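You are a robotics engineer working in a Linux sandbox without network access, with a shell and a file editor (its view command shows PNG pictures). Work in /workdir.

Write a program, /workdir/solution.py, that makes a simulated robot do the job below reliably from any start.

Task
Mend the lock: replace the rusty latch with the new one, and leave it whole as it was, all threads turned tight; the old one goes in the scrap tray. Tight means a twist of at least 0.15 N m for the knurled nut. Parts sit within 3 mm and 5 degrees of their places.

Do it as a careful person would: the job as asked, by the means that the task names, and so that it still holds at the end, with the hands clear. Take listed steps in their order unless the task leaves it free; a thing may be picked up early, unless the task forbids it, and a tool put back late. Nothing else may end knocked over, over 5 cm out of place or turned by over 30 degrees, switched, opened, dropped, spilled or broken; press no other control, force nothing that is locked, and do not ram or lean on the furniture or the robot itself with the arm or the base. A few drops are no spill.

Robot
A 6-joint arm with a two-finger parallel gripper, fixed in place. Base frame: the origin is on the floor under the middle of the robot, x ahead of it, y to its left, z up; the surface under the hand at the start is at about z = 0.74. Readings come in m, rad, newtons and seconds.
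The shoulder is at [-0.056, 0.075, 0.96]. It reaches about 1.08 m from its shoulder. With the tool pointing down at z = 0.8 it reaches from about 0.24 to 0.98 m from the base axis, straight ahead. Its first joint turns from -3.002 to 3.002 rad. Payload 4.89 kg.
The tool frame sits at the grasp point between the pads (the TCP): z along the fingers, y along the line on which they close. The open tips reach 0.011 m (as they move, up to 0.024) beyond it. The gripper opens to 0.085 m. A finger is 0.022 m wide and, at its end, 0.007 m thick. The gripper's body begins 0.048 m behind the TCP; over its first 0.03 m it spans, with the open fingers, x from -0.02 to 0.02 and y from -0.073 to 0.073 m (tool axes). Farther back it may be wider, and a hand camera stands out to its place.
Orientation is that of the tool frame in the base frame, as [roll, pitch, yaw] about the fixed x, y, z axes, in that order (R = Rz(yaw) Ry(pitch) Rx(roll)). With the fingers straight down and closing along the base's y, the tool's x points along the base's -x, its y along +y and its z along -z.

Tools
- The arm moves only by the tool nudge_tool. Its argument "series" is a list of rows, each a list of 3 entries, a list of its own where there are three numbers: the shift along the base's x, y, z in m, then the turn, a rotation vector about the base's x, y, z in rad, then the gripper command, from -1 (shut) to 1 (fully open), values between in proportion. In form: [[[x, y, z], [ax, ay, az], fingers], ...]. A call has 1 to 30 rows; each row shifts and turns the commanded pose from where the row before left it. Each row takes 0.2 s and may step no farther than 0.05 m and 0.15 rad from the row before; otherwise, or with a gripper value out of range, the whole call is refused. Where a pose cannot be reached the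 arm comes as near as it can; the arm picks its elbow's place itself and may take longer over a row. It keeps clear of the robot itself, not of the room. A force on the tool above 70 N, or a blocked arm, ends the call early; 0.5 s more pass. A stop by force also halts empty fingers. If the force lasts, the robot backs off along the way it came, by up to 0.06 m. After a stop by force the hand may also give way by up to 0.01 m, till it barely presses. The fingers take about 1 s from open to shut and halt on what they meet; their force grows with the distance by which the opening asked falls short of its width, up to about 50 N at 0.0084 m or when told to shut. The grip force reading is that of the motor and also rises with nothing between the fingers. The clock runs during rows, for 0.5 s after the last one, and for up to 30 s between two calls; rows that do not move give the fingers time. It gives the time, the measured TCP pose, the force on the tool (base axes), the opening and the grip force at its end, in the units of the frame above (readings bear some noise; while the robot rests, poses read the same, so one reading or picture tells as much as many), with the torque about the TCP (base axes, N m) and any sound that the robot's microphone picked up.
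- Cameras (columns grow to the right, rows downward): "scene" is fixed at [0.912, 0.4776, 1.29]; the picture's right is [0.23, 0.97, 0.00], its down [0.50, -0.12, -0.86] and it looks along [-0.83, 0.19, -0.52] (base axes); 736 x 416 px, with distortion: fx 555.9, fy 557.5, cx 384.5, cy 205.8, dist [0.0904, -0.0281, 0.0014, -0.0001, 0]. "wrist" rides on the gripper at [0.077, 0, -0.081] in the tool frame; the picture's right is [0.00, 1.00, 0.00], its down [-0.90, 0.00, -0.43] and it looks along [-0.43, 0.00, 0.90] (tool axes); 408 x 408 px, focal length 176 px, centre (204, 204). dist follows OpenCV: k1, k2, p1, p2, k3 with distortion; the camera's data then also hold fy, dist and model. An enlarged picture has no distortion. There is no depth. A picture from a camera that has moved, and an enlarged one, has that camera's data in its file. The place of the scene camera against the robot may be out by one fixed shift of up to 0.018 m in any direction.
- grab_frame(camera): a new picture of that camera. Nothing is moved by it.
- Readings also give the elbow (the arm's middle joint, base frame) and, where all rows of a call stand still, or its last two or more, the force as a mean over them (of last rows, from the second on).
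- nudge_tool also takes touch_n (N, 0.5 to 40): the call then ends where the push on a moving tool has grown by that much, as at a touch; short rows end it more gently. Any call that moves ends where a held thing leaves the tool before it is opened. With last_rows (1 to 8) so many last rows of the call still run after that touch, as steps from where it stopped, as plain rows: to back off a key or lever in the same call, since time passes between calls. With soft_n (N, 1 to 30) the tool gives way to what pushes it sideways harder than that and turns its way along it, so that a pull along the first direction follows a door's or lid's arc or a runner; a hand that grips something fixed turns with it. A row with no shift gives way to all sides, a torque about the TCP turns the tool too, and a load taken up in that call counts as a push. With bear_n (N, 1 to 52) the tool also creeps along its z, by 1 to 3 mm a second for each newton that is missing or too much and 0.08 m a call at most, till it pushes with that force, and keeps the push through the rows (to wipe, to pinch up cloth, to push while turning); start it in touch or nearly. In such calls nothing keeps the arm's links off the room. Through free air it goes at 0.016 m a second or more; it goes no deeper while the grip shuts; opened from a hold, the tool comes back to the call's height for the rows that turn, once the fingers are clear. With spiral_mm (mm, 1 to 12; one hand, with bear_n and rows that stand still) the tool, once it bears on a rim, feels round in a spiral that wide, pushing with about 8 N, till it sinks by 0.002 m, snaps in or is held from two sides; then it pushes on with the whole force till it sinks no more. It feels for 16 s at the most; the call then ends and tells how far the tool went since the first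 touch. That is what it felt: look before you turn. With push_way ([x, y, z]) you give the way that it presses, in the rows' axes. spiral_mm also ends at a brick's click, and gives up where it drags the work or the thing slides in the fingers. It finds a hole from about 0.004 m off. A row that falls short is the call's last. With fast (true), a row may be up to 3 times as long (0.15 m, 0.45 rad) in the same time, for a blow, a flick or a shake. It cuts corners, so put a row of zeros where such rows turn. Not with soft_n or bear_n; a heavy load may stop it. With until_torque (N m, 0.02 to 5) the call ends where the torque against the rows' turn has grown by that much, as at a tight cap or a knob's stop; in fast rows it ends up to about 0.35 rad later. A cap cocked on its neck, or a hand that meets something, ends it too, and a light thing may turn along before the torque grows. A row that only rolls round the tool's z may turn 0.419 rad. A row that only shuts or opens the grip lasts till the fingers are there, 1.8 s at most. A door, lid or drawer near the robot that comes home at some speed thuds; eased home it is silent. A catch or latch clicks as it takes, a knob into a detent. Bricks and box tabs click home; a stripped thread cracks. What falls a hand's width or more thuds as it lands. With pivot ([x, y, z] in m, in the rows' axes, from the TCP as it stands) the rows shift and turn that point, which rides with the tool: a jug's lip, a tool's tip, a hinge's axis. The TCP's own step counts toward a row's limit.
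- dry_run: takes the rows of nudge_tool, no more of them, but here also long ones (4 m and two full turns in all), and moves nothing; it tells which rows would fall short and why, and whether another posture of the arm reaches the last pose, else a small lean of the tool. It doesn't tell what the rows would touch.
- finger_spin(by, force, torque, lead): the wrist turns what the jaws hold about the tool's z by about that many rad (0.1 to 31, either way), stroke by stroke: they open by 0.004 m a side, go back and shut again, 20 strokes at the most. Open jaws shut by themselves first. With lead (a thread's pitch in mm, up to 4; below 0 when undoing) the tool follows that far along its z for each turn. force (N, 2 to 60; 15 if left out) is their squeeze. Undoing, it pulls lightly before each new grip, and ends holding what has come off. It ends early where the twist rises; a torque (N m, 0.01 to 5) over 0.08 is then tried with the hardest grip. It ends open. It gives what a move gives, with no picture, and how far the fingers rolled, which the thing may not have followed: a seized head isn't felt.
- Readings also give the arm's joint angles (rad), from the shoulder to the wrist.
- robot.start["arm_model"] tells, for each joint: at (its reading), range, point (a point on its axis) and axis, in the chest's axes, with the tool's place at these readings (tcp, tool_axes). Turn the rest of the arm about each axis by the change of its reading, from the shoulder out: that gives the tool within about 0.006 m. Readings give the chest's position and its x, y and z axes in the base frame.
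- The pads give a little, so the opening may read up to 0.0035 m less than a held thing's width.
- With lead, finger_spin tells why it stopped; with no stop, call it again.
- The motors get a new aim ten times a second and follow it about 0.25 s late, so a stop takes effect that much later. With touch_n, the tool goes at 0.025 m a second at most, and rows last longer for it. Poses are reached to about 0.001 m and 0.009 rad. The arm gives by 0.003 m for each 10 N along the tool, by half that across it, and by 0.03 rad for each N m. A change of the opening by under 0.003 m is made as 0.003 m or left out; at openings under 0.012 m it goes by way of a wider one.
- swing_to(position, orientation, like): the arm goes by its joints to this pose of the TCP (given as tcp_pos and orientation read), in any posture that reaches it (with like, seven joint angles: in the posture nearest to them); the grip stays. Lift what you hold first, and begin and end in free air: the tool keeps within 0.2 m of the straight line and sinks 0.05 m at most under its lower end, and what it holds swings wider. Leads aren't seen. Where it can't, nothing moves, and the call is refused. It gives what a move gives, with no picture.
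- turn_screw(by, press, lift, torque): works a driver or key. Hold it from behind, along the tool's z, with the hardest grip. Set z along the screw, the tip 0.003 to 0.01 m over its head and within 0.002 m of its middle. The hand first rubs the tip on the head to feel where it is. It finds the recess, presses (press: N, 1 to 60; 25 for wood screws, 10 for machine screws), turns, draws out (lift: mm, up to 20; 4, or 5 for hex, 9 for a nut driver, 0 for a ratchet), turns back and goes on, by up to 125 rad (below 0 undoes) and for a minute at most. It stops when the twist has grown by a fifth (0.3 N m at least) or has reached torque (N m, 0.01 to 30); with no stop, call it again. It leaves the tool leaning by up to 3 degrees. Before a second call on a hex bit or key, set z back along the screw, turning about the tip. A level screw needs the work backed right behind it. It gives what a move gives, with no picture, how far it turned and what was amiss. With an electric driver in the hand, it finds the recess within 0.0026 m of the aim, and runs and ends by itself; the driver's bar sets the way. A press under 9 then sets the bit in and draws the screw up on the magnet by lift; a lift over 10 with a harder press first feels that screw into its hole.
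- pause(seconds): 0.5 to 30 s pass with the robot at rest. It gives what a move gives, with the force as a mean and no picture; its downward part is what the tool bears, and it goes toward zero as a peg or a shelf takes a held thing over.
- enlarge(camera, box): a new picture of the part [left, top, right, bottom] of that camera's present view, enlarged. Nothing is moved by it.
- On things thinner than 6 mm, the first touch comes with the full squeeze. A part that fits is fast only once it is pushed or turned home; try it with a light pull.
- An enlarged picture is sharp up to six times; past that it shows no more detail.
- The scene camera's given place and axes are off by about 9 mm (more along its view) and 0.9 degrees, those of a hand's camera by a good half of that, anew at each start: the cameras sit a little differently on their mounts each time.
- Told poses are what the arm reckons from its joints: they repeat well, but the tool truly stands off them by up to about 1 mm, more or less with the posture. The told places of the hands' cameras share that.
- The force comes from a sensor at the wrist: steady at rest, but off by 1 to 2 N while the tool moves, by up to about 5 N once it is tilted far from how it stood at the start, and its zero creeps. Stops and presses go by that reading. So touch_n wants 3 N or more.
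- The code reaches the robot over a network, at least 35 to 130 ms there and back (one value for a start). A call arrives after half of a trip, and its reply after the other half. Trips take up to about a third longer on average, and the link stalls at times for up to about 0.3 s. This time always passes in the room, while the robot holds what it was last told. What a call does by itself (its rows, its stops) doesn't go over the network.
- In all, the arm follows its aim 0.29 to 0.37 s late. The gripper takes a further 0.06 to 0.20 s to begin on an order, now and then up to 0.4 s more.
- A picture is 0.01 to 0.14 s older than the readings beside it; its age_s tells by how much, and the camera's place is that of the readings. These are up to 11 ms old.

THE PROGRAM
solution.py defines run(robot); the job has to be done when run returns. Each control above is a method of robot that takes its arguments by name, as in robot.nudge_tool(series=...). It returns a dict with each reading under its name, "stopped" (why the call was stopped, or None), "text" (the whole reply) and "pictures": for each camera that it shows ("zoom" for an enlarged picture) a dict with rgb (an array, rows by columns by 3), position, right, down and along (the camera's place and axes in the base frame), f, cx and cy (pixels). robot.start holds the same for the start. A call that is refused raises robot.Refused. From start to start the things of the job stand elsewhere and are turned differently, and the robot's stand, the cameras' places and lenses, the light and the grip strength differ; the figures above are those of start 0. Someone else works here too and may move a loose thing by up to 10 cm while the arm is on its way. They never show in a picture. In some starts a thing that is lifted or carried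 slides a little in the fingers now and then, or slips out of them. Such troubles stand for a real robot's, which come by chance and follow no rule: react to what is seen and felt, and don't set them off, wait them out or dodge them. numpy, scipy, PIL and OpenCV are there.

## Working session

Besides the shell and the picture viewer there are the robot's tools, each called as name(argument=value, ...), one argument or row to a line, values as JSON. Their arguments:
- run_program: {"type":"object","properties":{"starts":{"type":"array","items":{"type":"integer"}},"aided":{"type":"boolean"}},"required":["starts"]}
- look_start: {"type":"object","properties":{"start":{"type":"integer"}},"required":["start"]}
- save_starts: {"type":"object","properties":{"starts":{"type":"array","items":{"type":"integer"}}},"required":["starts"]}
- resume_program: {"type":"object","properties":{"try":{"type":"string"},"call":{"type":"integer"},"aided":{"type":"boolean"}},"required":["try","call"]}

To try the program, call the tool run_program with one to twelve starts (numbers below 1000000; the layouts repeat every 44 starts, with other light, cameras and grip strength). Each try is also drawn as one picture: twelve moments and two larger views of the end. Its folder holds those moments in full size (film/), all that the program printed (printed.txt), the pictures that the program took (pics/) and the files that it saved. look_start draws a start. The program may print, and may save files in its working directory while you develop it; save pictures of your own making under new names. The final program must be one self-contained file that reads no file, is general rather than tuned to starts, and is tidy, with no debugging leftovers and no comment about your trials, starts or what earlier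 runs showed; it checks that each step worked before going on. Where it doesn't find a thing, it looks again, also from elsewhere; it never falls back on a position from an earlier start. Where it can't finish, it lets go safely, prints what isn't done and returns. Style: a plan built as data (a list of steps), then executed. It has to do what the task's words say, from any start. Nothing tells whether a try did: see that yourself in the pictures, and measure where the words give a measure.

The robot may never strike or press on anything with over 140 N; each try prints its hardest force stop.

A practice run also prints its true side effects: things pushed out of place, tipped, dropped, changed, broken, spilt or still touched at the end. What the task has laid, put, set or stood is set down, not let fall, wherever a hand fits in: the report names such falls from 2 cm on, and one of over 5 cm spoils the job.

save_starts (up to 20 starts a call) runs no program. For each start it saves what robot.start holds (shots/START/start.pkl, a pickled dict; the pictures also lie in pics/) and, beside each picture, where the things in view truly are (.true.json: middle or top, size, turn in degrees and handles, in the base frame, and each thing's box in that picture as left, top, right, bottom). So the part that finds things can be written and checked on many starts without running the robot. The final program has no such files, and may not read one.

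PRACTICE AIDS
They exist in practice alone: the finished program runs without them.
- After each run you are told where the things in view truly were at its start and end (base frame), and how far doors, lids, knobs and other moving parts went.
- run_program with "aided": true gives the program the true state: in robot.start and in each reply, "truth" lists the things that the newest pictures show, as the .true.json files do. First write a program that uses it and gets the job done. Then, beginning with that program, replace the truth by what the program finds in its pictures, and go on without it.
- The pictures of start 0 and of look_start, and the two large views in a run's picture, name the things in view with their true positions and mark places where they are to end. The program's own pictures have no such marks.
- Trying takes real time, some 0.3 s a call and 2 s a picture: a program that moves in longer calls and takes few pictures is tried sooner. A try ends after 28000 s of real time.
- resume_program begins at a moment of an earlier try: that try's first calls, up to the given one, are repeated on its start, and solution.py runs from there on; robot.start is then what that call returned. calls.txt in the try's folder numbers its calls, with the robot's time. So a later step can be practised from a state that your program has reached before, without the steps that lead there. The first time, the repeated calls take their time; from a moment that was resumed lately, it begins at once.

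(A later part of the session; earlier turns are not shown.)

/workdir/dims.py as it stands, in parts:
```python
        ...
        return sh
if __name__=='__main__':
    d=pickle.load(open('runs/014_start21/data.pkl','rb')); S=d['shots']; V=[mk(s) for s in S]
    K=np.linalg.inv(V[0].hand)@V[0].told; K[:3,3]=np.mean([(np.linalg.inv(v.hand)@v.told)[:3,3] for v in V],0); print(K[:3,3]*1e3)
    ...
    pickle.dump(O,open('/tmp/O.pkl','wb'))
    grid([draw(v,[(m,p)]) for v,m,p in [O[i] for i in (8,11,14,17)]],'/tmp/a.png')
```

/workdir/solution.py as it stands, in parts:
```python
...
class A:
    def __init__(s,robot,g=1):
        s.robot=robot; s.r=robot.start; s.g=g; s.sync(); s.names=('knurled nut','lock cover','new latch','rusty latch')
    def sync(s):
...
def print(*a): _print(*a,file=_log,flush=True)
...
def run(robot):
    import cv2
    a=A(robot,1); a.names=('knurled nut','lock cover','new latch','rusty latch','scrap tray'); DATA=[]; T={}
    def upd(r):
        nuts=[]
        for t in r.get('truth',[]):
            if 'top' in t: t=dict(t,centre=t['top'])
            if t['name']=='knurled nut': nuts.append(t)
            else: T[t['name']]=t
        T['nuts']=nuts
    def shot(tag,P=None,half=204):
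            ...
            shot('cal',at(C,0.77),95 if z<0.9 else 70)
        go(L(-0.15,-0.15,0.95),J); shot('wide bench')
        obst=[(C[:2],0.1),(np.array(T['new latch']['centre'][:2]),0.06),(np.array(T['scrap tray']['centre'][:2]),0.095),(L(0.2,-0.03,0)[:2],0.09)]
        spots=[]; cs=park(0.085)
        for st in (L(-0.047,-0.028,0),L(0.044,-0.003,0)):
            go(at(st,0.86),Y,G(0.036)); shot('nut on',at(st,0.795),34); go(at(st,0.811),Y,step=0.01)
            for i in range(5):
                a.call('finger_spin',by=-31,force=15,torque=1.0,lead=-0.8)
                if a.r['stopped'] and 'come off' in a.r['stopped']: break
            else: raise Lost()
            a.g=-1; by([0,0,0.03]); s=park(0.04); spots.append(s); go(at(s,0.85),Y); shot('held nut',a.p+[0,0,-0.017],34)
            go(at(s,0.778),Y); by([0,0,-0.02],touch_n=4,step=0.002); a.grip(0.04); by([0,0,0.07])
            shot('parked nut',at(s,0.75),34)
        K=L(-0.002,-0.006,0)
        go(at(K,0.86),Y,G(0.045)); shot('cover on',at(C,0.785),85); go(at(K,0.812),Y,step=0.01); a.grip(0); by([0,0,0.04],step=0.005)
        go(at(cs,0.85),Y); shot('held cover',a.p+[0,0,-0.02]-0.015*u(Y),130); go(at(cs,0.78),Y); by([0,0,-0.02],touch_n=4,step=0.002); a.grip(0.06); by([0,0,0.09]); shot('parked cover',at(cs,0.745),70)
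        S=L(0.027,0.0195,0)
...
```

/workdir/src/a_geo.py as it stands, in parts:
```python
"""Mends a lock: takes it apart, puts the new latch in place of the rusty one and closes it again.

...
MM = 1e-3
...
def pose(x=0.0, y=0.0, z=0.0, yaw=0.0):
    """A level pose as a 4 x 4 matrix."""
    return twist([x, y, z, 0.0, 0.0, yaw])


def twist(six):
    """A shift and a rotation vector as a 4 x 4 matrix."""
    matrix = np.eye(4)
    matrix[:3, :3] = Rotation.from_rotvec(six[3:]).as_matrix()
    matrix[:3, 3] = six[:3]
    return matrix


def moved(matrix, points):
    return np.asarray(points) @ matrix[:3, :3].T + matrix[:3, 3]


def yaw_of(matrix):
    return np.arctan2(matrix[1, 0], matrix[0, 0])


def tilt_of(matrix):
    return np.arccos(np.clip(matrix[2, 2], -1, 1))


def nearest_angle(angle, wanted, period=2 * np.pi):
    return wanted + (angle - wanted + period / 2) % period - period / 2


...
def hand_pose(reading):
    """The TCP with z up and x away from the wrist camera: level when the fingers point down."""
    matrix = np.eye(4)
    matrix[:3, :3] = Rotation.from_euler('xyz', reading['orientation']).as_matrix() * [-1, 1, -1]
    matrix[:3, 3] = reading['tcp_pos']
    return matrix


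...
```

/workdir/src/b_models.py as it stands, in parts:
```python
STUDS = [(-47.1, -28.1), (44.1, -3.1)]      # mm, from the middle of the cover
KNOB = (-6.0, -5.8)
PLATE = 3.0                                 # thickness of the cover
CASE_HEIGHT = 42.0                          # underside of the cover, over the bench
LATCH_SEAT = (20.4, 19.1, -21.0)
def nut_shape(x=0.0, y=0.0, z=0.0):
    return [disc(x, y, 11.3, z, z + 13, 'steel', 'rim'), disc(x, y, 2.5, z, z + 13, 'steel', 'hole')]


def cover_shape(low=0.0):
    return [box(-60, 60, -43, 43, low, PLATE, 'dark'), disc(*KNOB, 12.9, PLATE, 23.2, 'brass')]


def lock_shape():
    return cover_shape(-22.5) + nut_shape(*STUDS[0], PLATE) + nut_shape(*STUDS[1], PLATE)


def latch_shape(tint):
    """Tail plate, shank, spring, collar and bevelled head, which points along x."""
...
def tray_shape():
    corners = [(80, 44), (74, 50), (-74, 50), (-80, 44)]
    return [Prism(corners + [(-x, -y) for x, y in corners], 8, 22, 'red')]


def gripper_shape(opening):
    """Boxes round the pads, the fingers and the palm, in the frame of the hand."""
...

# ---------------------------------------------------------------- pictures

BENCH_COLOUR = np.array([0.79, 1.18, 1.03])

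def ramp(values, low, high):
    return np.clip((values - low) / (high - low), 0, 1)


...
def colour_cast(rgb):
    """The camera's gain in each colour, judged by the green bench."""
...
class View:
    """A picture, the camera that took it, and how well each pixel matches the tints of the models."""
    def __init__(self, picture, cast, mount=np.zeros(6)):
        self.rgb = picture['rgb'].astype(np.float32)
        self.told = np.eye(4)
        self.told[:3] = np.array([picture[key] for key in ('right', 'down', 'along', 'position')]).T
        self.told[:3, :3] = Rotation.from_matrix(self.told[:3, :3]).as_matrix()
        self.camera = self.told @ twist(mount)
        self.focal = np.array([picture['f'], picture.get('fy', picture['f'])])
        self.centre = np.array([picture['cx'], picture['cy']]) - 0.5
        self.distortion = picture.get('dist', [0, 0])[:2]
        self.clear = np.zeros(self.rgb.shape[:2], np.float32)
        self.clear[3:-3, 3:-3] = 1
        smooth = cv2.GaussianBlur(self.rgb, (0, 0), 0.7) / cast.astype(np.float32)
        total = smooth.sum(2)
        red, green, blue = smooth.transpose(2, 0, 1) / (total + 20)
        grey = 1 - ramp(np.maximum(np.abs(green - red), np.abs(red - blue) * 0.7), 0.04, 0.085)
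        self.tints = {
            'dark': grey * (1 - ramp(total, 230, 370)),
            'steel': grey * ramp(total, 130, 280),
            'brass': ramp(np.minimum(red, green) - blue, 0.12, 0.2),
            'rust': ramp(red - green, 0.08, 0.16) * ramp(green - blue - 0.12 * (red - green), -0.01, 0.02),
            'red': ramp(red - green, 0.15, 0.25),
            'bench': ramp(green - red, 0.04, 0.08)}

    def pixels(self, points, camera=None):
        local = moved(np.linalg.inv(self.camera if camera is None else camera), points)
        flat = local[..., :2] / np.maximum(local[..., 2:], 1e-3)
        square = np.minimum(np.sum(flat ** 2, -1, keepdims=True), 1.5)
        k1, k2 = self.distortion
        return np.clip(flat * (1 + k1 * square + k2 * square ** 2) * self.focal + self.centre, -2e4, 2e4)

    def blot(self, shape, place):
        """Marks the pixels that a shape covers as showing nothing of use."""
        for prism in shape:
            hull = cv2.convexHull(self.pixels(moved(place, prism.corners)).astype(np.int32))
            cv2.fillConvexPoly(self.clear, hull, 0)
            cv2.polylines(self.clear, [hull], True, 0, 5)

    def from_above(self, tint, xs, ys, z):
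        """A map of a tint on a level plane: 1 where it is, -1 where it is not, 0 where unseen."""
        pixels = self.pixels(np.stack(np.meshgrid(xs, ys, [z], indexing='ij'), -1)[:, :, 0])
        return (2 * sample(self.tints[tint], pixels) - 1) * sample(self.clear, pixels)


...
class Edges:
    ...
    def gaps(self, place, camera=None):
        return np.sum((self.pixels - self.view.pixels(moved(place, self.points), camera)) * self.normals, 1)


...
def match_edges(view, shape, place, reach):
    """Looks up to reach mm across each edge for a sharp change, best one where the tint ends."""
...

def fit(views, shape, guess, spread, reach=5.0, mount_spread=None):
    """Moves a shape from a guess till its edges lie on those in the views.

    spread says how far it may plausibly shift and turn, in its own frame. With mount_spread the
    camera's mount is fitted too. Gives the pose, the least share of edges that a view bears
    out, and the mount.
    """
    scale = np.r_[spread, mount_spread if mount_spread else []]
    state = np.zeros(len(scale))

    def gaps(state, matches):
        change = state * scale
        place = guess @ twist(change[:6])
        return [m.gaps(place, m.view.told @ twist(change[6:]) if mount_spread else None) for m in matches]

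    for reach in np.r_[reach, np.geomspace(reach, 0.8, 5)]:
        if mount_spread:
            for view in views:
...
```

```bash
cd /workdir; sed -i 's/BENCH_COLOUR = np.array(\[0.79, 1.18, 1.03\])/BENCH_COLOUR = np.array([0.85, 1.14, 1.01])/' src/b_models.py
cat > src/c_arm.py <<'E'


# ---------------------------------------------------------------- the arm

CAMERA_IN_HAND = pose(-0.077, 0, 0.082, np.pi / 2) @ twist([0, 0, 0, np.radians(154.5), 0, 0])
FINGERTIPS = np.array([0, 0, -0.024])       # in the frame of the hand
WRIST_HEIGHT = 0.242                        # of the wrist's axes over the TCP
UP = np.array([0.0, 0.0, 1.0])
STILL = (np.zeros(3), np.zeros(3))


class Trouble(Exception):
    """A step went wrong; it may be tried again."""


class Dropped(Trouble):
    """What the fingers held has left them."""


def heading(yaw):
    return np.array([np.cos(yaw), np.sin(yaw), 0.0])


def bearing(point):
    return np.arctan2(point[1], point[0])


class Arm:
    """Moves the hand, fingers down, and takes pictures with its camera."""

    def __init__(self, robot):
        self.robot, self.reading = robot, robot.start
        self.fingers = 1.0
        self.cast = colour_cast(robot.start['pictures']['wrist']['rgb'])
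        self.lens = View(robot.start['pictures']['wrist'], self.cast)
        self.mount = np.zeros(6)

    @property
    def hand(self):
        return hand_pose(self.reading)

    @property
    def height(self):
        return self.reading['tcp_pos'][2]

    @property
    def opening(self):
        return self.reading['gripper_width']

    def call(self, control, **arguments):
        """Uses a control that moves the arm, and gives the reason for its stop, if any."""
        self.reading = control(**arguments)
        stopped = self.reading['stopped'] or ''
        if 'left the tool' in stopped:
            raise Dropped('it left the fingers')
        return stopped

    def follow(self, steps, **options):
        """Runs (shift, turn) steps; tells whether they ended at a touch."""
        rows = [[list(map(float, shift)), list(map(float, turn)), self.fingers] for shift, turn in steps]
        for first in range(0, len(rows), 30):
            stopped = self.call(self.robot.nudge_tool, series=rows[first:first + 30], **options)
            if 'as much as was asked' in stopped:
                return True
            if stopped:
                raise Trouble('the arm was stopped: ' + stopped)
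        return False

    def set_opening(self, opening):
        self.fingers = float(np.clip(opening / 0.085 * 2 - 1, -1, 1))
        self.follow([STILL])

    def move(self, point, yaw=None):
        """Glides to a point, on a way bowed towards the robot. No yaw: the last joint stays."""
        hand, joints = self.hand, self.reading['joint angles']
        way = np.asarray(point) - hand[:3, 3]
        facing = joints[0] + nearest_angle(bearing(point) - bearing(hand[:3, 3]), 0)
        first = nearest_angle(yaw_of(hand), joints[0] - joints[-1])
        last = facing - np.clip(joints[-1], -2.2, 2.2) if yaw is None else nearest_angle(yaw, facing)
        lean = Rotation.from_matrix((pose(yaw=-first) @ hand)[:3, :3]).as_rotvec()
        count = int(1.5 * max(np.linalg.norm(way) / 0.035, abs(last - first) / 0.13, np.linalg.norm(lean) / 0.03)) + 1
        share = np.linspace(0, 1, count + 1)[:, None]
        share = share ** 2 * (3 - 2 * share)
        bow = -0.15 * np.linalg.norm(way[:2]) * heading(bearing(point))
        shifts = np.diff(share * way + np.sin(np.pi * share) * bow, axis=0)
        attitudes = Rotation.from_rotvec((first + share * (last - first)) * UP) * Rotation.from_rotvec((1 - share) * lean)
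        self.follow(list(zip(shifts, (attitudes[1:] * attitudes[:-1].inv()).as_rotvec())) + [STILL])

    def travel(self, point, yaw=None):
        """Goes to a point by the higher of the two ends' levels."""
        level = max(self.height, point[2])
        self.rise(level)
        self.move([point[0], point[1], level], yaw)
        if level > point[2] + 3 * MM:
            self.move(point, yaw)

    def rise(self, z):
        """Goes straight up to height z, if it is lower; it starts slowly."""
        way = z - self.height
        if way > 3 * MM:
            count = int(np.sqrt(way / (1.5 * MM)) + way / 0.03) + 1
            self.follow([(way * step * UP, STILL[1]) for step in np.diff(np.linspace(0, 1, count + 1) ** 2)])

    def draw_out(self, way):
        """Pulls straight up, gently; tells whether nothing held against it."""
        return not self.follow([(3 * MM * UP, STILL[1])] * int(way / (3 * MM)), touch_n=20)

    def lower(self, z, beyond=0.0):
        """Feels its way straight down to height z, or beyond it; gives how far over z it ended."""
        for _ in range(3):
            before = self.height
            way = before - z + beyond
            slow = min(way, beyond + 6 * MM)
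            steps = []
            for length, stride in ((way - slow, 4 * MM), (slow, 1.2 * MM)):
                count = int(np.ceil(length / stride))
                steps += [(-length / count * UP, STILL[1]) for _ in range(count)]
            touched = self.follow(steps, touch_n=4)
            if not touched or self.height < z + 2.5 * MM or before - self.height < 1.5 * MM:
                break
        return self.height - z

    def align(self, point, yaw, tolerance):
        """Brings the fingertips over a point, going by the camera's place, the finest reading.

        The big joints move in steps of a millimetre or so, so the last bit is done by the wrist.
        """
        for _ in range(6):
            hand = self.look().hand
            error = (point - moved(hand, FINGERTIPS)) * [1, 1, 0]
            turn = nearest_angle(yaw - yaw_of(hand), 0)
            if np.linalg.norm(error) < tolerance and abs(turn) < 10 * tolerance:
                return
            if np.linalg.norm(error) > 0.02 or abs(turn) > 0.1:
                raise Trouble('the hand is not where it was sent')
            lean = np.cross(error, UP) / WRIST_HEIGHT if np.linalg.norm(error) < 1.2 * MM else 0
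            self.follow([(error, lean + turn * UP), STILL])

    def look(self, shape=None, place=None):
        """A view from the wrist camera, enlarged round a shape if one is given."""
        if shape is None:
            picture = self.robot.grab_frame(camera='wrist')['pictures']['wrist']
        else:
            camera = self.hand @ CAMERA_IN_HAND @ twist(self.mount)
            corners = self.lens.pixels(moved(place, np.vstack([prism.corners for prism in shape])), camera)
            limit = self.lens.clear.shape[0]
            margin = 0.016 * self.lens.focal[0] / np.linalg.norm(place[:3, 3] - camera[:3, 3])
            size = int(np.clip(np.ptp(corners, axis=0).max() + 2 * margin, limit / 6, limit))
            left, top = (int(v) for v in np.clip((corners.min(0) + corners.max(0) - size) / 2, 0, limit - size))
            picture = self.robot.enlarge(camera='wrist', box=[left, top, left + size, top + size])['pictures']['zoom']
        view = View(picture, self.cast, self.mount)
        view.hand = view.told @ np.linalg.inv(CAMERA_IN_HAND)
        view.blot(gripper_shape(self.opening), view.hand)
        return view
E
cat > src/d_job.py <<'E'


# ---------------------------------------------------------------- the job

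BENCH = 0.74
HIGH = 1.05             # the hand is over everything on the bench
CARRY = 0.098           # height of the TCP over the bench that takes a held part over the lock
LOOK = 0.11             # the same for a close look
CASE_OPENING = 0.015    # there is no more room for the fingers beside the latch
NUT_TORQUE = 0.3
PITCH = 0.8

FLAT = [0.01, 0.01, 0.01, 0.01, 0.01, 0.1]              # spreads: shifts, then turns
LOOSE = [0.01, 0.01, 0.01, 0.06, 0.06, 0.1]
HELD = [0.005, 0.001, 0.004, 0.005, 0.05, 0.03]
BORNE_OUT = 0.5         # share of a model's edges that a picture has to show


@dataclass(eq=False)
class Part:
    name: str
    shape: list
    period: float               # the turn after which it looks the same (0: it is round)
    grip: tuple = (0, 0, 0)     # mm: where the TCP goes to take it
    width: float = 0.0          # the opening that holds it
    room: float = 0.06          # radius of free bench that it and the fingers need
    entry: float = 0.0          # its height over its seat where it meets its guides
    place: np.ndarray = None    # where it was last seen
    seat: np.ndarray = None     # where it belongs in the lock
    fell: bool = False
    misses: int = 0

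    @property
    def grip_point(self):
        return moved(self.place, np.array(self.grip) * MM)


class Job:
    """What is known of the scene, and the steps that the plan is made of."""

    def __init__(self, robot):
        self.robot, self.arm = robot, Arm(robot)
        self.lock = Part('lock', lock_shape(), 2 * np.pi)
        self.tray = Part('scrap tray', tray_shape(), np.pi, room=0.12)
        self.cover = Part('cover', cover_shape(), 2 * np.pi, (*KNOB, 29.5), 0.026, 0.1, 0.008)
        self.nuts = [Part('nut', nut_shape(), 0, (0, 0, 26.2), 0.021, 0.055, 0.006) for _ in STUDS]
        self.rusty, self.new = (Part(name, latch_shape(tint), 2 * np.pi, (5.5, 0, 26.7), 0.01, 0.08, 0.021)
                                for name, tint in (('rusty latch', 'rust'), ('new latch', 'brass')))
        self.bench = BENCH
        self.spots = self.free = None       # points of the bench and the free radius round each
        self.held = self.in_hand = None     # the part in the fingers and its pose in the hand

    # ---- finding things

    def look(self, part=None, place=None):
        """A view, of a part if one is given, without what is held and nuts that are not meant."""
        view = self.arm.look(part.shape, place) if part else self.arm.look()
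        if self.held and self.held is not part:
            view.blot(self.held.shape, view.hand @ self.in_hand)
        return view

    def overlook(self, point, z=HIGH):
        """Puts the camera over a point, as far as the arm reaches."""
        target = np.clip(np.hypot(*point[:2]) + 0.03, 0.35, 0.85) * heading(bearing(point))
        self.arm.travel(target + z * UP, bearing(point))

    def lookouts(self):
        """Points round the lock from over which the bench can be seen."""
        middle = self.lock.place[:3, 3]
        out, left = heading(bearing(middle)), heading(bearing(middle) + np.pi / 2)
        return [middle - near * out + side * left for near, side in
                ((0.18, 0.2), (0.18, -0.15), (0, 0), (0.35, 0), (0, 0.35), (0, -0.35), (0.35, 0.4), (0.35, -0.4))]

    def spot(self, part, middle, radius, levels):
        """Looks for a part round a point, from where the hand is; tells whether it is there."""
        view = self.look()
        for other in self.nuts:
            if part in self.nuts and other is not part:
                view.blot(other.shape, other.place)
        cell = max(2 * MM, radius / 130)
        found = [hit for z in levels for hit in search(view, part.shape, middle, radius, z, part.period, cell)]
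        for score, guess in sorted(found, key=lambda hit: -hit[0])[:4]:
            if score < 0.3:
                break
            close = self.look(part, guess)
            turns = (0, np.pi) if part.period > np.pi else (0,)
            fits = [fit([close], part.shape, guess @ pose(yaw=turn), LOOSE if part.fell else FLAT, 8) for turn in turns]
            place, share, _ = max(fits, key=lambda result: result[1])
            if share > BORNE_OUT:
                part.place = place
                return True
        return False

    def seek(self, part):
        """Looks for a part near its last place, then from higher up, then all over the bench."""
        levels = self.bench + np.array([0, 0.021, 0.045] if part.fell else [0])
        views = [(point, HIGH, 0.35) for point in self.lookouts()]
        if part.place is not None:
            views = [(part.place[:3, 3], self.bench + z, radius) for z, radius in ((0.15, 0.14), (0.24, 0.25))] + views
        if not self.held:
            self.arm.set_opening(0.085)
        for point, z, radius in views:
            self.overlook(point, z)
            if self.spot(part, point, radius, levels):
                return
        raise Trouble(f'the {part.name} is nowhere to be seen')

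    def locate(self, part):
        """Measures where a part lies from two close views; the hand ends over it."""
        for _ in range(3):
            point, yaw, views = part.grip_point, self.hand_yaw(part), []
            point[2] = self.bench + LOOK
            if not self.held and self.arm.opening < 0.05:
                self.arm.rise(point[2])
                self.arm.set_opening(0.06)
            for ahead in (0.045, 0):
                self.arm.travel(point + ahead * heading(yaw), yaw)
                views.append(self.look(part, part.place))
            place, share, _ = fit(views, part.shape, part.place, LOOSE)
            if share > BORNE_OUT:
                part.place = place
                return
            self.seek(part)
        raise Trouble(f'the place of the {part.name} cannot be measured')

    def is_at(self, part, seat, slack=2 * MM):
        offset = np.linalg.inv(seat) @ part.place
        return (np.linalg.norm(offset[:2, 3]) < slack and abs(offset[2, 3]) < slack + MM
                and (not part.period or max(abs(yaw_of(offset)), tilt_of(offset)) < 0.06))

    def on_stud(self, part):
        return part in self.nuts and any(self.is_at(part, nut.seat @ pose(z=3 * MM), 4 * MM) for nut in self.nuts)

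    def free_spot(self, part):
        """A pose on bare bench near the lock, on the robot's side."""
        free = self.free
        for other in (self.tray, self.cover, self.rusty, self.new, *self.nuts):
            if other is not part:
                free = np.minimum(free, np.linalg.norm(self.spots - other.place[:2, 3], axis=1) - other.room + 0.025)
        middle = self.lock.place[:3, 3]
        distance = np.linalg.norm(self.spots - (middle - 0.1 * heading(bearing(middle)))[:2], axis=1)
        spot = self.spots[np.argmin(distance + 20 * np.maximum(part.room - free, 0))]
        return pose(*spot, self.bench, yaw_of(self.lock.place))

    # ---- handling parts

    def hand_yaw(self, part):
        """The hand's yaw for a part: camera towards the robot, and able to reach the seat too."""
        facing = bearing(part.place[:3, 3])
        if not part.period:
            return facing + (0, np.pi / 3, -np.pi / 3, np.pi / 2)[part.misses % 4]

        def cost(flip):
            twists = [abs(nearest_angle(yaw_of(place) + flip - bearing(place[:3, 3]), 0))
                      for place in (part.place, part.seat) if place is not None]
            return twists[0] + 10 * max(0, max(twists) - 2.6)
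        return yaw_of(part.place) + min((0, np.pi), key=cost)

    def take(self, part):
        """Takes a part from wherever it lies, unscrewing it if need be, and lifts it."""
        if self.held is part:
            return
        arm = self.arm
        self.locate(part)
        point, yaw = part.grip_point, self.hand_yaw(part)
        in_case = part in (self.rusty, self.new) and self.is_at(part, part.seat, 6 * MM)
        if in_case:
            point -= 0.7 * MM * self.lock.place[:3, 1]
        arm.set_opening(CASE_OPENING if in_case else part.width + 0.015)
        arm.move(point + 0.026 * UP, yaw)
        arm.align(point, yaw, 0.45 * MM if in_case else 0.8 * MM)
        if arm.lower(point[2]) > 4 * MM:
            part.misses += 1
            raise Trouble(f'something is in the way of the fingers at the {part.name}')
        if self.on_stud(part):
            self.unscrew()
        arm.set_opening(0)
        if abs(arm.opening - part.width) > 2.5 * MM:
            raise Trouble(f'the fingers did not close on the {part.name}')
        self.held = part
        if part.period:
            self.in_hand = np.linalg.inv(arm.hand) @ part.place
        else:
            self.in_hand = pose(z=part.place[2, 3] - point[2])
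        if not arm.draw_out(part.entry + 4 * MM):
            self.release(part)
            raise Trouble(f'the {part.name} is stuck')
        arm.rise(self.bench + CARRY)

    def unscrew(self):
        """Spins the nut between the fingers till it comes off its stud."""
        for _ in range(6):
            if 'come off' in self.arm.call(self.robot.finger_spin, by=-31, force=15, torque=1.0, lead=-PITCH):
                return
        raise Trouble('the nut does not come off')

    def release(self, part, opening=None):
        """Opens the fingers round the held part and draws them back."""
        part.place, part.fell = self.arm.hand @ self.in_hand, False
        self.held = None
        self.arm.set_opening(opening or part.width + 0.015)
        self.arm.rise(self.bench + LOOK)

    def aim(self, part, target):
        """Where the fingertips have to be, and the hand's yaw, for the held part to be at a pose."""
        if not part.period:
            yaw = yaw_of(self.arm.hand)
            return target[:3, 3] + moved(pose(yaw=yaw), FINGERTIPS - self.in_hand[:3, 3]), yaw
        return moved(target @ np.linalg.inv(self.in_hand), FINGERTIPS), yaw_of(target) - yaw_of(self.in_hand)

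    def put_down(self, part, target):
        """Sets the held part down on a surface, by feel; tells whether that is where it should be."""
        point, yaw = self.aim(part, target)
        self.arm.travel([*point[:2], self.bench + CARRY], yaw if part.period else None)
        self.inspect(part)
        point, _ = self.aim(part, target)
        over = self.arm.lower(point[2] - FINGERTIPS[2], beyond=8 * MM)
        if not -6.5 * MM < over < 8 * MM:
            self.arm.rise(self.bench + CARRY)
            return False
        self.release(part)
        return True

    def inspect(self, part):
        """Measures how the held part sits in the fingers; tells whether it is clearly seen there."""
        if abs(self.arm.opening - part.width) > 6 * MM:
            raise Dropped('it is no longer in the fingers')
        view = self.look(part, self.arm.hand @ self.in_hand)
        place, share, _ = fit([view], part.shape, view.hand @ self.in_hand, HELD)
        if share > BORNE_OUT:
            self.in_hand = np.linalg.inv(view.hand) @ place
        return share > BORNE_OUT

    def offer(self, part, target, entry):
        """Lowers the held part onto a pose in the lock, trying beside it where it is blocked."""
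        arm = self.arm
        for x, y in ((0, 0), (0, 0), (0, 0.8), (0, -0.8), (-1, 0), (1, 0), (-1, 1), (1, -1), (1, 1), (-1, -1)):
            shifted = target @ pose(x * MM, y * MM)
            point, yaw = self.aim(part, shifted)
            arm.travel([*point[:2], self.bench + CARRY], yaw if part.period else bearing(point))
            if not self.inspect(part) or tilt_of(self.in_hand) > 0.05:
                self.lay_aside(part)
                raise Trouble(f'the {part.name} sat askew in the fingers')
            point, yaw = self.aim(part, shifted)
            z = point[2] - FINGERTIPS[2]
            if arm.lower(z + entry + 3 * MM) > 2 * MM:
                continue
            arm.align(point, yaw, 0.35 * MM)
            if arm.lower(z, beyond=4 * MM) < 3 * MM:
                return
        raise Trouble(f'the {part.name} does not go into its place')

    def recover(self, trouble):
        """Gets the hand clear after a trouble, and notes where a dropped part left it."""
        arm = self.arm
        if isinstance(trouble, Dropped) and self.held:
            part, self.held = self.held, None
            part.place, part.fell = pose(*arm.hand[:2, 3], self.bench, yaw_of(arm.hand @ self.in_hand)), True
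            arm.call(self.robot.pause, seconds=2)
        if not self.held:
            arm.set_opening(arm.opening + 0.005)
        arm.rise(self.bench + CARRY)

    # ---- the steps

    def find_lock(self):
        level = BENCH + CASE_HEIGHT * MM
        picture = self.robot.grab_frame(camera='scene')['pictures']['scene']
        scene = View(picture, colour_cast(picture['rgb']))
        hints = [place[:3, 3] for _, place in search(scene, self.lock.shape, (0.2, 0), 1.0, level, 2 * np.pi, 4 * MM)]
        for hint in hints + [0.65 * heading(angle) for angle in (0.7, 1.4, 0, -0.7, -1.4)]:
            self.overlook(hint)
            if self.spot(self.lock, hint, 0.35, [level]):
                return
        raise Trouble('the lock is nowhere to be seen')

    def calibrate(self):
        """Views the lock with the hand turned several ways, to learn its pose and the camera's."""
        arm, lock, views = self.arm, self.lock, []
        guess = pose(*lock.place[:2, 3], BENCH + CASE_HEIGHT * MM, yaw_of(lock.place))
        for degrees, z, ahead in ((0, 0.2, -0.02), (-45, 0.17, 0.02), (-90, 0.12, 0.035),
                                  (0, 0.12, 0.045), (45, 0.17, 0), (90, 0.12, 0.025)):
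            yaw = bearing(guess[:3, 3]) + np.radians(degrees)
            arm.travel(np.array([*guess[:2, 3], BENCH + z]) + ahead * heading(yaw), yaw)
            views.append(self.look(lock, lock.place))
            lock.place, share, arm.mount = fit(views, lock.shape, guess, [0.02, 0.02, 0.0005, 0.002, 0.002, 0.1], 12,
                                               arm.mount, [0.006] * 3 + [0.01] * 3)
            guess = pose(*lock.place[:2, 3], guess[2, 3], yaw_of(lock.place))
        if share < BORNE_OUT:
            arm.mount = np.zeros(6)
            self.find_lock()
            raise Trouble('the views of the lock do not agree')
        lock.place = guess
        self.cover.seat = self.cover.place = guess
        self.rusty.seat = self.new.seat = self.rusty.place = guess @ pose(*np.array(LATCH_SEAT) * MM)
        for nut, (x, y) in zip(self.nuts, STUDS):
            nut.seat = nut.place = guess @ pose(x * MM, y * MM, PLATE * MM)

    def survey(self):
        """Maps the bare bench, and finds the new latch and the tray."""
        cell = 4 * MM
        xs, ys = (centre + np.arange(-0.5, 0.5, cell) for centre in self.lock.place[:2, 3])
        bare = []
        for point in self.lookouts()[1::-1]:
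            self.overlook(point)
            bare.append(self.look().from_above('bench', xs, ys, self.bench))
        free = cv2.distanceTransform((np.max(bare, 0) > 0.2).astype(np.uint8), cv2.DIST_L2, 5) * cell
        spots = np.stack(np.meshgrid(xs, ys, indexing='ij'), -1)
        handy = np.abs(np.linalg.norm(spots, axis=-1) - 0.62) < 0.27
        self.spots, self.free = spots[handy], free[handy]
        for part in (self.new, self.tray):
            self.seek(part)

    def lay_aside(self, part):
        self.take(part)
        for _ in range(4):
            spot = self.free_spot(part)
            if self.put_down(part, spot):
                return self.locate(part)
            self.free = np.minimum(self.free, np.linalg.norm(self.spots - spot[:2, 3], axis=1))
        raise Trouble(f'no place for the {part.name} was found on the bench')

    def scrap(self, part):
        self.take(part)
        self.locate(self.tray)
        yaw = nearest_angle(yaw_of(self.tray.place), yaw_of(self.arm.hand @ self.in_hand), np.pi)
        if not self.put_down(part, pose(*self.tray.place[:2, 3], self.bench + 4 * MM, yaw)):
            raise Trouble("the tray's floor was not felt")
        self.locate(part)
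        self.locate(self.tray)
        ends = moved(np.linalg.inv(self.tray.place) @ part.place, [[-0.05, 0, 0], [0.05, 0, 0]])
        if np.any(np.abs(ends) > [0.074, 0.044, 0.012]):
            raise Trouble(f'the {part.name} does not lie in the tray')

    def seat(self, part):
        self.take(part)
        self.offer(part, part.seat, part.entry)
        self.release(part, CASE_OPENING if part is self.new else None)
        self.locate(part)
        if not self.is_at(part, part.seat):
            raise Trouble(f'the {part.name} is not in its seat')

    def screw_on(self, nut):
        self.take(nut)
        self.offer(nut, nut.seat @ pose(z=nut.entry), 0)
        stopped = ''
        for _ in range(5):
            stopped = stopped or self.arm.call(self.robot.finger_spin, by=31, force=15, torque=NUT_TORQUE, lead=PITCH)
        self.release(nut)
        self.locate(nut)
        if 'torque asked for' not in stopped or not self.is_at(nut, nut.seat):
            raise Trouble('the nut is not down and tight')

    def withdraw(self):
        """Sets down anything still held and takes the hand away from the work."""
        if self.held:
            self.lay_aside(self.held)
        self.arm.rise(HIGH)


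def plan(job):
    """The steps in their order: what each does, its routine and the parts that it works on."""
    first, second = job.nuts
    return [
        ('find the lock', job.find_lock),
        ('calibrate the wrist camera', job.calibrate),
        ('find the new latch and the scrap tray', job.survey),
        ('unscrew the first nut and lay it aside', job.lay_aside, first),
        ('unscrew the second nut and lay it aside', job.lay_aside, second),
        ('lift the cover off', job.lay_aside, job.cover),
        ('put the rusty latch in the scrap tray', job.scrap, job.rusty),
        ('fit the new latch', job.seat, job.new),
        ('put the cover back', job.seat, job.cover),
        ('screw the first nut tight', job.screw_on, first),
        ('screw the second nut tight', job.screw_on, second),
    ]


def attempt(job, what, routine, *parts):
    """Runs a step, again after each trouble; tells whether it worked in the end."""
    trouble = None
    for _ in range(6):
        try:
            if trouble:
                job.recover(trouble)
            routine(*parts)
            return True
        except (Trouble, job.robot.Refused) as error:
            trouble = error
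            print(f'Trouble while trying to {what}: {error}')
    return False


def run(robot):
    job = Job(robot)
    steps = plan(job)
    while steps and attempt(job, *steps[0]):
        steps.pop(0)
    attempt(job, 'get the hand clear', job.withdraw)
    if steps:
        print('Not done: ' + '; '.join(step[0] for step in steps) + '.')
    else:
        print('The lock is mended and the rusty latch is in the scrap tray.')
E
python3 - <<'E'
p='/workdir/src/b_models.py'; s=open(p).read()
s=s.replace("def fit(views, shape, guess, spread, reach=5.0, mount_spread=None):","def fit(views, shape, guess, spread, reach=5.0, mount=None, mount_spread=()):")
s=s.replace('''With mount_spread the
    camera's mount is fitted too.''','''If a mount is given,
    that is fitted too.''')
s=s.replace('''    scale = np.r_[spread, mount_spread if mount_spread else []]
    state = np.zeros(len(scale))
''','''    scale = np.r_[spread, mount_spread]
    state = np.r_[np.zeros(6), mount if mount_spread else ()] / scale
''')
s=s.replace('''        self.clear = np.zeros(''','''        self.hand = None
        self.clear = np.zeros(''')
open(p,'w').write(s)
E
cat > src/z_dev.py <<'E'


# ================================================================ development harness
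import pickle as _pickle, time as _time, sys as _sys
_log = open('log.txt', 'w'); _rec = []; _state = {}
def _L(*a): print(f"{_state.get('t', 0):6.1f}", *a, file=_log, flush=True)
def _P(T): return f"({T[0,3]*1e3:.1f} {T[1,3]*1e3:.1f} {T[2,3]*1e3:.1f} | " + ' '.join(f'{a:.1f}' for a in Rotation.from_matrix(T[:3, :3]).as_euler('xyz', degrees=True)) + ')'
class _Robot:
    def __init__(s, robot): s._r = robot; s.start = robot.start; s.Refused = robot.Refused; s.n = 0
    def __getattr__(s, name):
        def f(**kw):
            r = getattr(s._r, name)(**kw); s.n += 1; _state['t'] = r.get('time', _state.get('t', 0))
            if r.get('pictures'):
                _state['pic'] = len(_rec); _rec.append(dict(call=s.n, pic=next(iter(r['pictures'].values())), truth=r.get('truth'), w=_state.get('w', .085)))
                _state['truth'] = r.get('truth')
            else:
                _state['w'] = r['gripper_width']
                if r['stopped'] or name != 'nudge_tool' or 'touch_n' in kw:
                    _L('   ', s.n, name, np.round(np.array(r['tcp_pos']) * 1e3, 1), 'w', r['gripper_width'], 'F', r['ft_force'], (r['stopped'] or '')[:70], [l for l in r['text'].split('\n') if l.startswith(('fingers rolled', 'sound', 'heard'))] or '')
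            return r
        return f
_fit, _search, _attempt, _run, _Vinit, _look = fit, search, attempt, run, View.__init__, Arm.look
def _vinit(s, picture, cast, mount=np.zeros(6)):
    _Vinit(s, picture, cast, mount); s.id = _state.get('pic')
    if s.id is not None: _rec[s.id].update(cast=cast, mount=mount, view=s)
View.__init__ = _vinit
_fits = []
def fit(views, shape, guess, spread, *a):
    out = _fit(views, shape, guess, spread, *a); who = _sys._getframe(1)
    while who.f_code.co_name.startswith('<'): who = who.f_back
    part = who.f_locals.get('part'); name = part.name if part else 'lock'
    _fits.append(dict(ids=[v.id for v in views], who=who.f_code.co_name, name=name, guess=guess, spread=spread, args=a, out=out))
    extra = f'mount {np.round(out[2]*1e3, 1)}' if len(out[2]) else 'hand ' + _P(np.linalg.inv(views[-1].hand) @ out[0]) if who.f_code.co_name == 'inspect' else ''
    tr = [t for t in (_state.get('truth') or []) if name.split()[-1] in t['name'] and name.split()[0] in t['name'] and 'centre' in t]
    tr = min(tr, key=lambda t: np.linalg.norm(t['centre'] - out[0][:3, 3])) if tr else None
    _L(f'  fit#{len(_fits)-1}', who.f_code.co_name, name, [v.id for v in views][-2:], f'{out[1]:.2f}', _P(out[0]), extra, f"T{tr['centre']} {tr['yaw']} {tr['tilt']}" if tr else '')
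    return out
def search(view, shape, *a):
    out = _search(view, shape, *a); _L('  search', view.id, ' '.join(f'{s:.2f}@{T[0,3]:.3f},{T[1,3]:.3f}' for s, T in out)); return out
_align = Arm.align
def _al(s, point, yaw, tol):
    E = []
    def lk(*a):
        v = _look(s, *a); _rec[v.id]['skip'] = True; E.append(np.round(np.r_[(point - moved(v.hand, FINGERTIPS))[:2], nearest_angle(yaw - yaw_of(v.hand), 0)] * 1e3, 1).tolist()); return v
    s.look = lk
    try: _align(s, point, yaw, tol)
    finally: del s.look; _L('  align', E)
Arm.align = _al
class _Stop(Exception): pass
def attempt(job, what, *a):
    _L('STEP', what, f'call {job.robot.n} cpu {_time.process_time():.0f}'); _state['job'] = job
    if what == STOP_AT: raise _Stop()
    return _attempt(job, what, *a)
_recover = Job.recover
def _rc(s, t): _L('TROUBLE', t); _recover(s, t)
Job.recover = _rc
def run(robot):
    try: _run(_Robot(robot))
    except _Stop: pass
    finally:
        for r in _rec:
            v = r.pop('view', None)
            if r.get('skip'): r['pic'] = None
            elif v is not None: r['clear'] = np.packbits(v.clear > .5)
        _pickle.dump(dict(rec=_rec, fits=_fits), open('data.pkl', 'wb'))
E
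cat > mk.sh <<'E'
#!/bin/bash
cd /workdir; cat src/a_geo.py src/b_models.py src/c_arm.py src/d_job.py > clean.py
if [ "$1" = clean ]; then cp clean.py solution.py; else (cat clean.py src/z_dev.py; echo "STOP_AT = '$1'"; [ -n "$2" ] && cat $2) > solution.py; fi
python3 -m pyflakes clean.py 2>/dev/null; python3 -c "import ast;ast.parse(open('solution.py').read())"
E
chmod +x mk.sh; ./mk.sh 'unscrew the first nut and lay it aside'; python3 -c "
from clean import *
print(CAMERA_IN_HAND.round(3))"
```

```text
[[ 0.     0.903  0.431 -0.077]
 [ 1.    -0.    -0.     0.   ]
 [ 0.     0.431 -0.903  0.082]
 [ 0.     0.     0.     1.   ]]
```

run_program(
  starts=[28],
  aided=true,
)

```text
start 28: the program ran to its end; ended at 64 s after 40 calls; force stops 0; side effects: none; picture: runs/015_start28/film.png
truly, at the start (base frame, m): new latch middle [0.276, 0.486, 0.748], turned 72.0 degrees; lock cover middle [0.455, 0.7, 0.794], turned 0.0 degrees; knurled nut middle [0.408, 0.672, 0.791], turned 0.0 degrees; knurled nut middle [0.499, 0.697, 0.791], turned 0.0 degrees; rusty latch middle [0.476, 0.719, 0.769], turned 0.0 degrees; scrap tray top [0.149, 0.714, 0.744], turned -175.0 degrees
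truly, at the end (base frame, m): new latch middle [0.276, 0.486, 0.748], turned 72.0 degrees; lock cover middle [0.455, 0.7, 0.794], turned 0.0 degrees; knurled nut middle [0.408, 0.672, 0.791], turned 0.0 degrees; knurled nut middle [0.499, 0.697, 0.791], turned 0.0 degrees; rusty latch middle [0.476, 0.719, 0.769], turned 0.0 degrees; scrap tray top [0.149, 0.714, 0.744], turned -175.0 degrees; scrap tray middle [0.149, 0.714, 0.751], turned -175.0 degrees; leaflet middle [0.315, 0.98, 0.873], turned 2.0 degrees
```

```bash
cd /workdir; cat runs/015_start28/log.txt | cut -c1-200
```

```text
   0.0 STEP find the lock call 0 cpu 0
   0.0   search 0 0.56@0.456,0.704 0.50@0.328,0.956 0.43@0.460,0.940
   8.5   search 1 0.77@0.456,0.704 0.56@0.313,0.949 0.36@0.313,0.927
   8.5   fit#0 spot lock [2] 0.94 (457.5 704.8 772.7 | 0.1 -0.5 0.3)  T[0.455, 0.7, 0.794] 0.0 0
   8.5   fit#1 spot lock [2] 0.55 (457.5 704.9 772.6 | 0.2 0.5 -179.8)  T[0.455, 0.7, 0.794] 0.0 0
   8.5 STEP calibrate the wrist camera call 5 cpu 3
  12.6   fit#2 calibrate lock [3] 0.85 (454.2 702.7 781.9 | 0.0 -0.0 0.3) mount [-0.2  4.7 -9.1 11.7  3.5  1.7] T[0.455, 0.7, 0.794] 0.0 0
  16.9   fit#3 calibrate lock [3, 4] 0.86 (455.1 700.0 781.9 | 0.0 -0.1 0.2) mount [-2.3  2.8 -9.6 10.8  3.   2.1] T[0.455, 0.7, 0.794] 0.0 0
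  21.6   fit#4 calibrate lock [4, 5] 0.86 (455.5 700.1 781.9 | 0.0 -0.0 -0.3) mount [-1.9  3.5 -9.4 12.4 -0.  10. ] T[0.455, 0.7, 0.794] 0.0 0
  26.5   fit#5 calibrate lock [5, 6] 0.86 (455.4 700.0 781.9 | -0.0 0.0 -0.1) mount [-2.2  3.8 -9.4 14.   1.5  6.8] T[0.455, 0.7, 0.794] 0.0 0
  32.0   fit#6 calibrate lock [6, 7] 0.86 (455.4 700.0 781.9 | -0.1 -0.0 -0.1) mount [-2.2  3.8 -9.4 13.9  1.6  7.2] T[0.455, 0.7, 0.794] 0.0 0
  36.8   fit#7 calibrate lock [7, 8] 0.86 (455.4 699.9 781.9 | -0.1 -0.0 -0.1) mount [-2.6  3.7 -9.4 14.   2.8  7.8] T[0.455, 0.7, 0.794] 0.0 0
  36.8 STEP find the new latch and the scrap tray call 22 cpu 4
  52.9   search 11 0.34@0.453,0.693 0.32@0.418,0.690 0.30@0.383,0.704
  52.9   fit#8 spot new latch [12] 0.28 (452.7 691.1 740.0 | 0.1 0.0 -156.2)  T[0.276, 0.486, 0.748] 72.0 0
  52.9   fit#9 spot new latch [12] 0.37 (447.4 687.5 750.2 | 0.1 -0.2 21.8)  T[0.276, 0.486, 0.748] 72.0 0
  52.9   fit#10 spot new latch [13] 0.21 (418.5 689.6 745.3 | 0.1 -0.0 -168.4)  T[0.276, 0.486, 0.748] 72.0 0
  52.9   fit#11 spot new latch [13] 0.18 (420.4 691.8 745.8 | 0.0 -0.1 12.0)  T[0.276, 0.486, 0.748] 72.0 0
  52.9   fit#12 spot new latch [14] 0.28 (388.2 704.2 730.7 | -0.0 0.0 84.9)  T[0.276, 0.486, 0.748] 72.0 0
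  52.9   fit#13 spot new latch [14] 0.31 (384.2 702.6 742.1 | 0.0 0.0 -90.1)  T[0.276, 0.486, 0.748] 72.0 0
  58.1   search 15 0.58@0.278,0.489 0.45@0.273,0.462 0.41@0.294,0.524
  58.1   fit#14 spot new latch [16] 0.86 (275.0 486.4 737.6 | -0.1 0.1 72.3)  T[0.276, 0.486, 0.748] 72.0 0
  58.1   fit#15 spot new latch [16] 0.40 (276.3 486.2 740.8 | 0.0 0.1 -105.9)  T[0.276, 0.486, 0.748] 72.0 0
  63.9   search 17 0.98@0.149,0.712 0.63@0.168,0.715 0.60@0.128,0.712
  63.9   fit#16 spot scrap tray [18] 0.96 (149.0 713.7 739.2 | -1.1 0.1 5.0)  T[0.149, 0.714, 0.751] -175.0 0
  63.9 STEP unscrew the first nut and lay it aside call 40 cpu 6
```

```bash
cd /workdir; cat > rp.py <<'E'
import pickle,sys,glob
from clean import *
np.set_printoptions(precision=2,suppress=True,linewidth=170)
SH={'lock':lock_shape,'cover':cover_shape,'nut':nut_shape,'scrap tray':tray_shape,'rusty latch':lambda:latch_shape('rust'),'new latch':lambda:latch_shape('brass')}
def load(run):
    return pickle.load(open(glob.glob(f'runs/{int(run):03d}_*')[0]+'/data.pkl','rb'))
def view(d,i,mount=None,oldmask=True):
    r=d['rec'][i]; v=View(r['pic'],r['cast'],r['mount'] if mount is None else mount); v.hand=v.told@np.linalg.inv(CAMERA_IN_HAND)
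    if oldmask: v.clear=np.unpackbits(r['clear'])[:v.clear.size].reshape(v.clear.shape).astype(np.float32)
    else: v.blot(gripper_shape(r['w']),v.hand)
    return v
def draw(v,shape=None,P=None,scale=1.2,txt=''):
    im=cv2.resize((255*(v.rgb[:,:,::-1]/255)**.85).astype(np.uint8),None,fx=scale,fy=scale,interpolation=cv2.INTER_CUBIC)
    cs,_=cv2.findContours((cv2.resize(v.clear,None,fx=scale,fy=scale)>.5).astype(np.uint8),cv2.RETR_LIST,cv2.CHAIN_APPROX_SIMPLE); cv2.drawContours(im,cs,-1,(255,128,0),1)
    if shape:
        m=match_edges(v,shape,P,.8); g=m.gaps(P)
        for p,w,e in zip(v.pixels(moved(P,m.points)),m.merit,g):
            cv2.circle(im,tuple((((p+.5)*scale-.5)*16).astype(int)),16,(0,255,0) if w>.17 and abs(e)<.6 else (0,0,255),-1,cv2.LINE_AA,4)
    cv2.putText(im,txt,(5,18),0,.55,(255,0,255),2)
    return im
def grid(ims,fn='/tmp/a.png',cols=3):
    cols=min(cols,len(ims))
    while len(ims)%cols: ims.append(ims[0]*0)
    cv2.imwrite(fn,np.vstack([np.hstack(ims[i:i+cols]) for i in range(0,len(ims),cols)]))
if __name__=='__main__':
    ims=[]
    for a in sys.argv[1:]:
        run,items=a.split(':'); d=load(run)
        for it in items.split(','):
            if it[0]=='f':
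                f=d['fits'][int(it[1:].rstrip('l'))]
                for i in f['ids'][-1 if it[-1]=='l' else -2:]: ims.append(draw(view(d,i),SH[f['name']](),f['out'][0],txt=f"{run} {it} {f['who']} {f['out'][1]:.2f}"))
            elif '.' in it:
                i,t=it.split('.'); v=view(d,int(i)); v.rgb=np.repeat(v.tints[t][:,:,None],3,2)*255; ims.append(draw(v,txt=it))
            else: ims.append(draw(view(d,int(it)),txt=f'{run} {it}'))
    grid(ims)
E
python3 rp.py 15:11,11.brass,15,f14,f16,f7l
```

```text
(no output)
```

View /tmp/a.png

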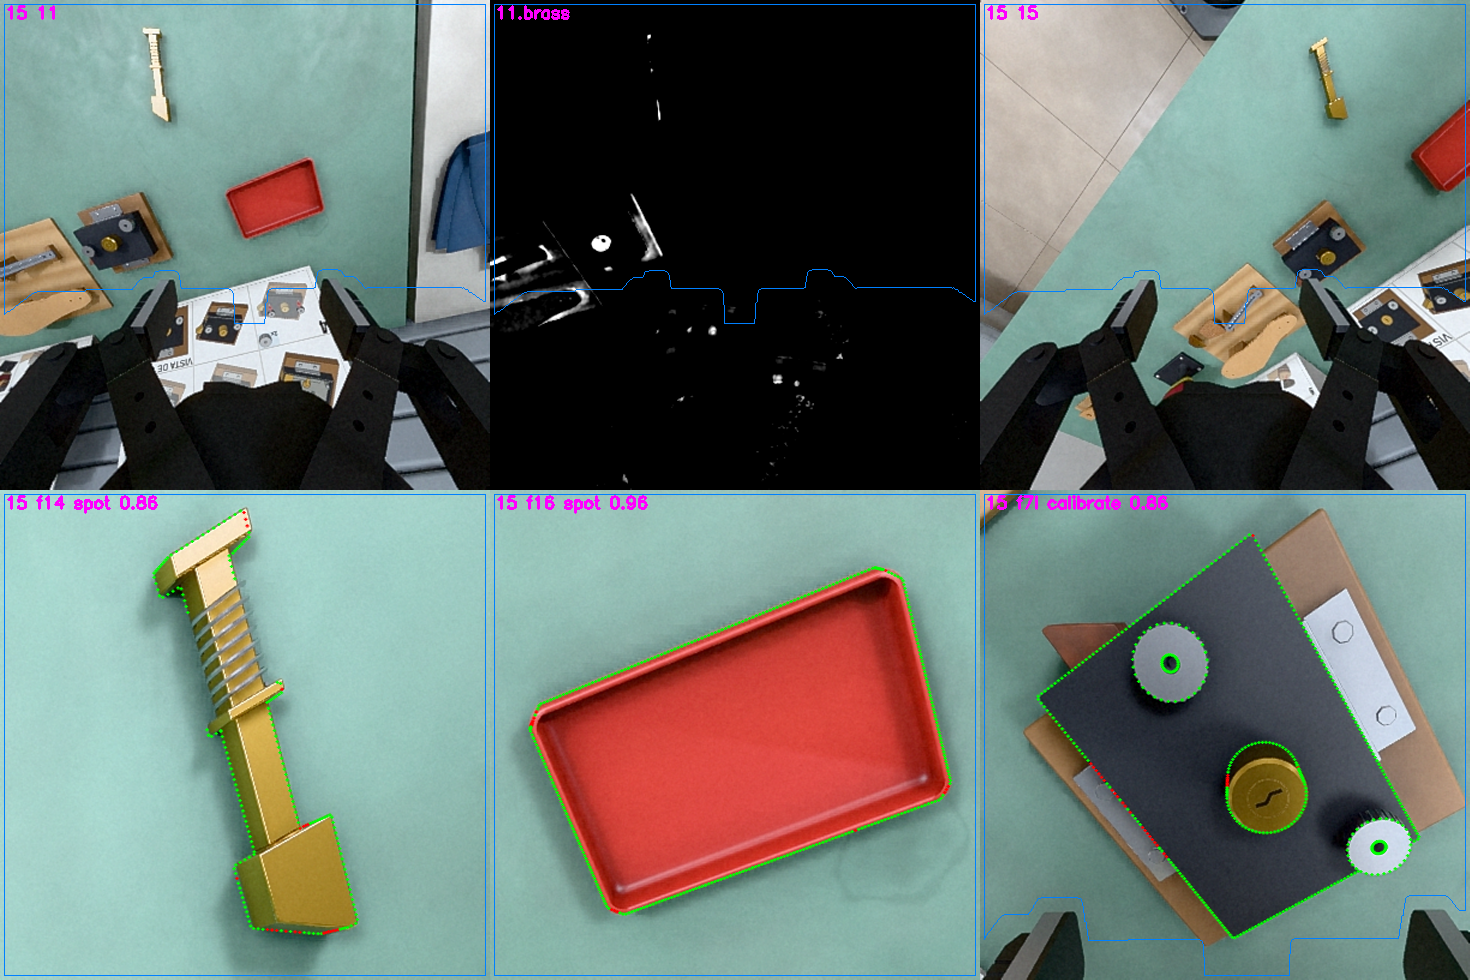

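```bash
cd /workdir; python3 - <<'E'
from rp import *
d=load(15)
for i,pts in ((11,[(133,88),(131,65),(126,27),(140,210),(30,265),(20,200),(93,203)]),(15,[(298,90),(292,68),(210,250),(250,290)]),(16,[(260,330),(215,330),(165,40),(230,230)])):
    v=view(d,i); s=cv2.GaussianBlur(v.rgb,(0,0),.7)/d['rec'][i]['cast']
    for x,y in pts: c=s[y,x]; r,g,b=c/(c.sum()+20); print(i,(x,y),c.round(),'yel %.3f r-g %.3f g-b %.3f'%(min(r,g)-b,r-g,g-b))
E
python3 - <<'E'
p='/workdir/src/b_models.py'; s=open(p).read()
s=s.replace("""'brass': ramp(np.minimum(red, green) - blue, 0.12, 0.2),""","""'brass': ramp(np.minimum(red, green) - blue, 0.02, 0.06) * ramp(2 * green - red - blue, 0, 0.03) * (1 - bench),""")
s=s.replace("""            'bench': ramp(green - red, 0.04, 0.08)}""","""            'bench': bench}""")
s=s.replace("""        self.tints = {""","""        bench = ramp(green - red, 0.04, 0.08)
        self.tints = {""")
open(p,'w').write(s)
E
./mk.sh; python3 rp.py 15:11.brass,15.brass,8.brass
```

```text
11 (133, 88) [251. 229. 194.] yel 0.050 r-g 0.032 g-b 0.050
11 (131, 65) [254. 239. 210.] yel 0.040 r-g 0.022 g-b 0.040
11 (126, 27) [252. 235. 205.] yel 0.042 r-g 0.023 g-b 0.042
11 (140, 210) [102.  70.  35.] yel 0.155 r-g 0.143 g-b 0.155
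11 (30, 265) [181. 136.  83.] yel 0.124 r-g 0.108 g-b 0.124
11 (20, 200) [197. 155. 106.] yel 0.103 r-g 0.086 g-b 0.103
11 (93, 203) [111.  83.  16.] yel 0.293 r-g 0.122 g-b 0.293
15 (298, 90) [143. 107.  23.] yel 0.288 r-g 0.121 g-b 0.288
15 (292, 68) [172. 139.  60.] yel 0.202 r-g 0.085 g-b 0.202
15 (210, 250) [184. 141.  90.] yel 0.118 r-g 0.097 g-b 0.118
15 (250, 290) [ 91. 126. 108.] yel -0.049 r-g -0.100 g-b 0.051
16 (260, 330) [159. 119.  30.] yel 0.271 r-g 0.121 g-b 0.271
16 (215, 330) [94. 97. 22.] yel 0.308 r-g -0.013 g-b 0.322
16 (165, 40) [213. 197. 161.] yel 0.061 r-g 0.027 g-b 0.061
16 (230, 230) [202. 156.  55.] yel 0.231 r-g 0.108 g-b 0.231
```

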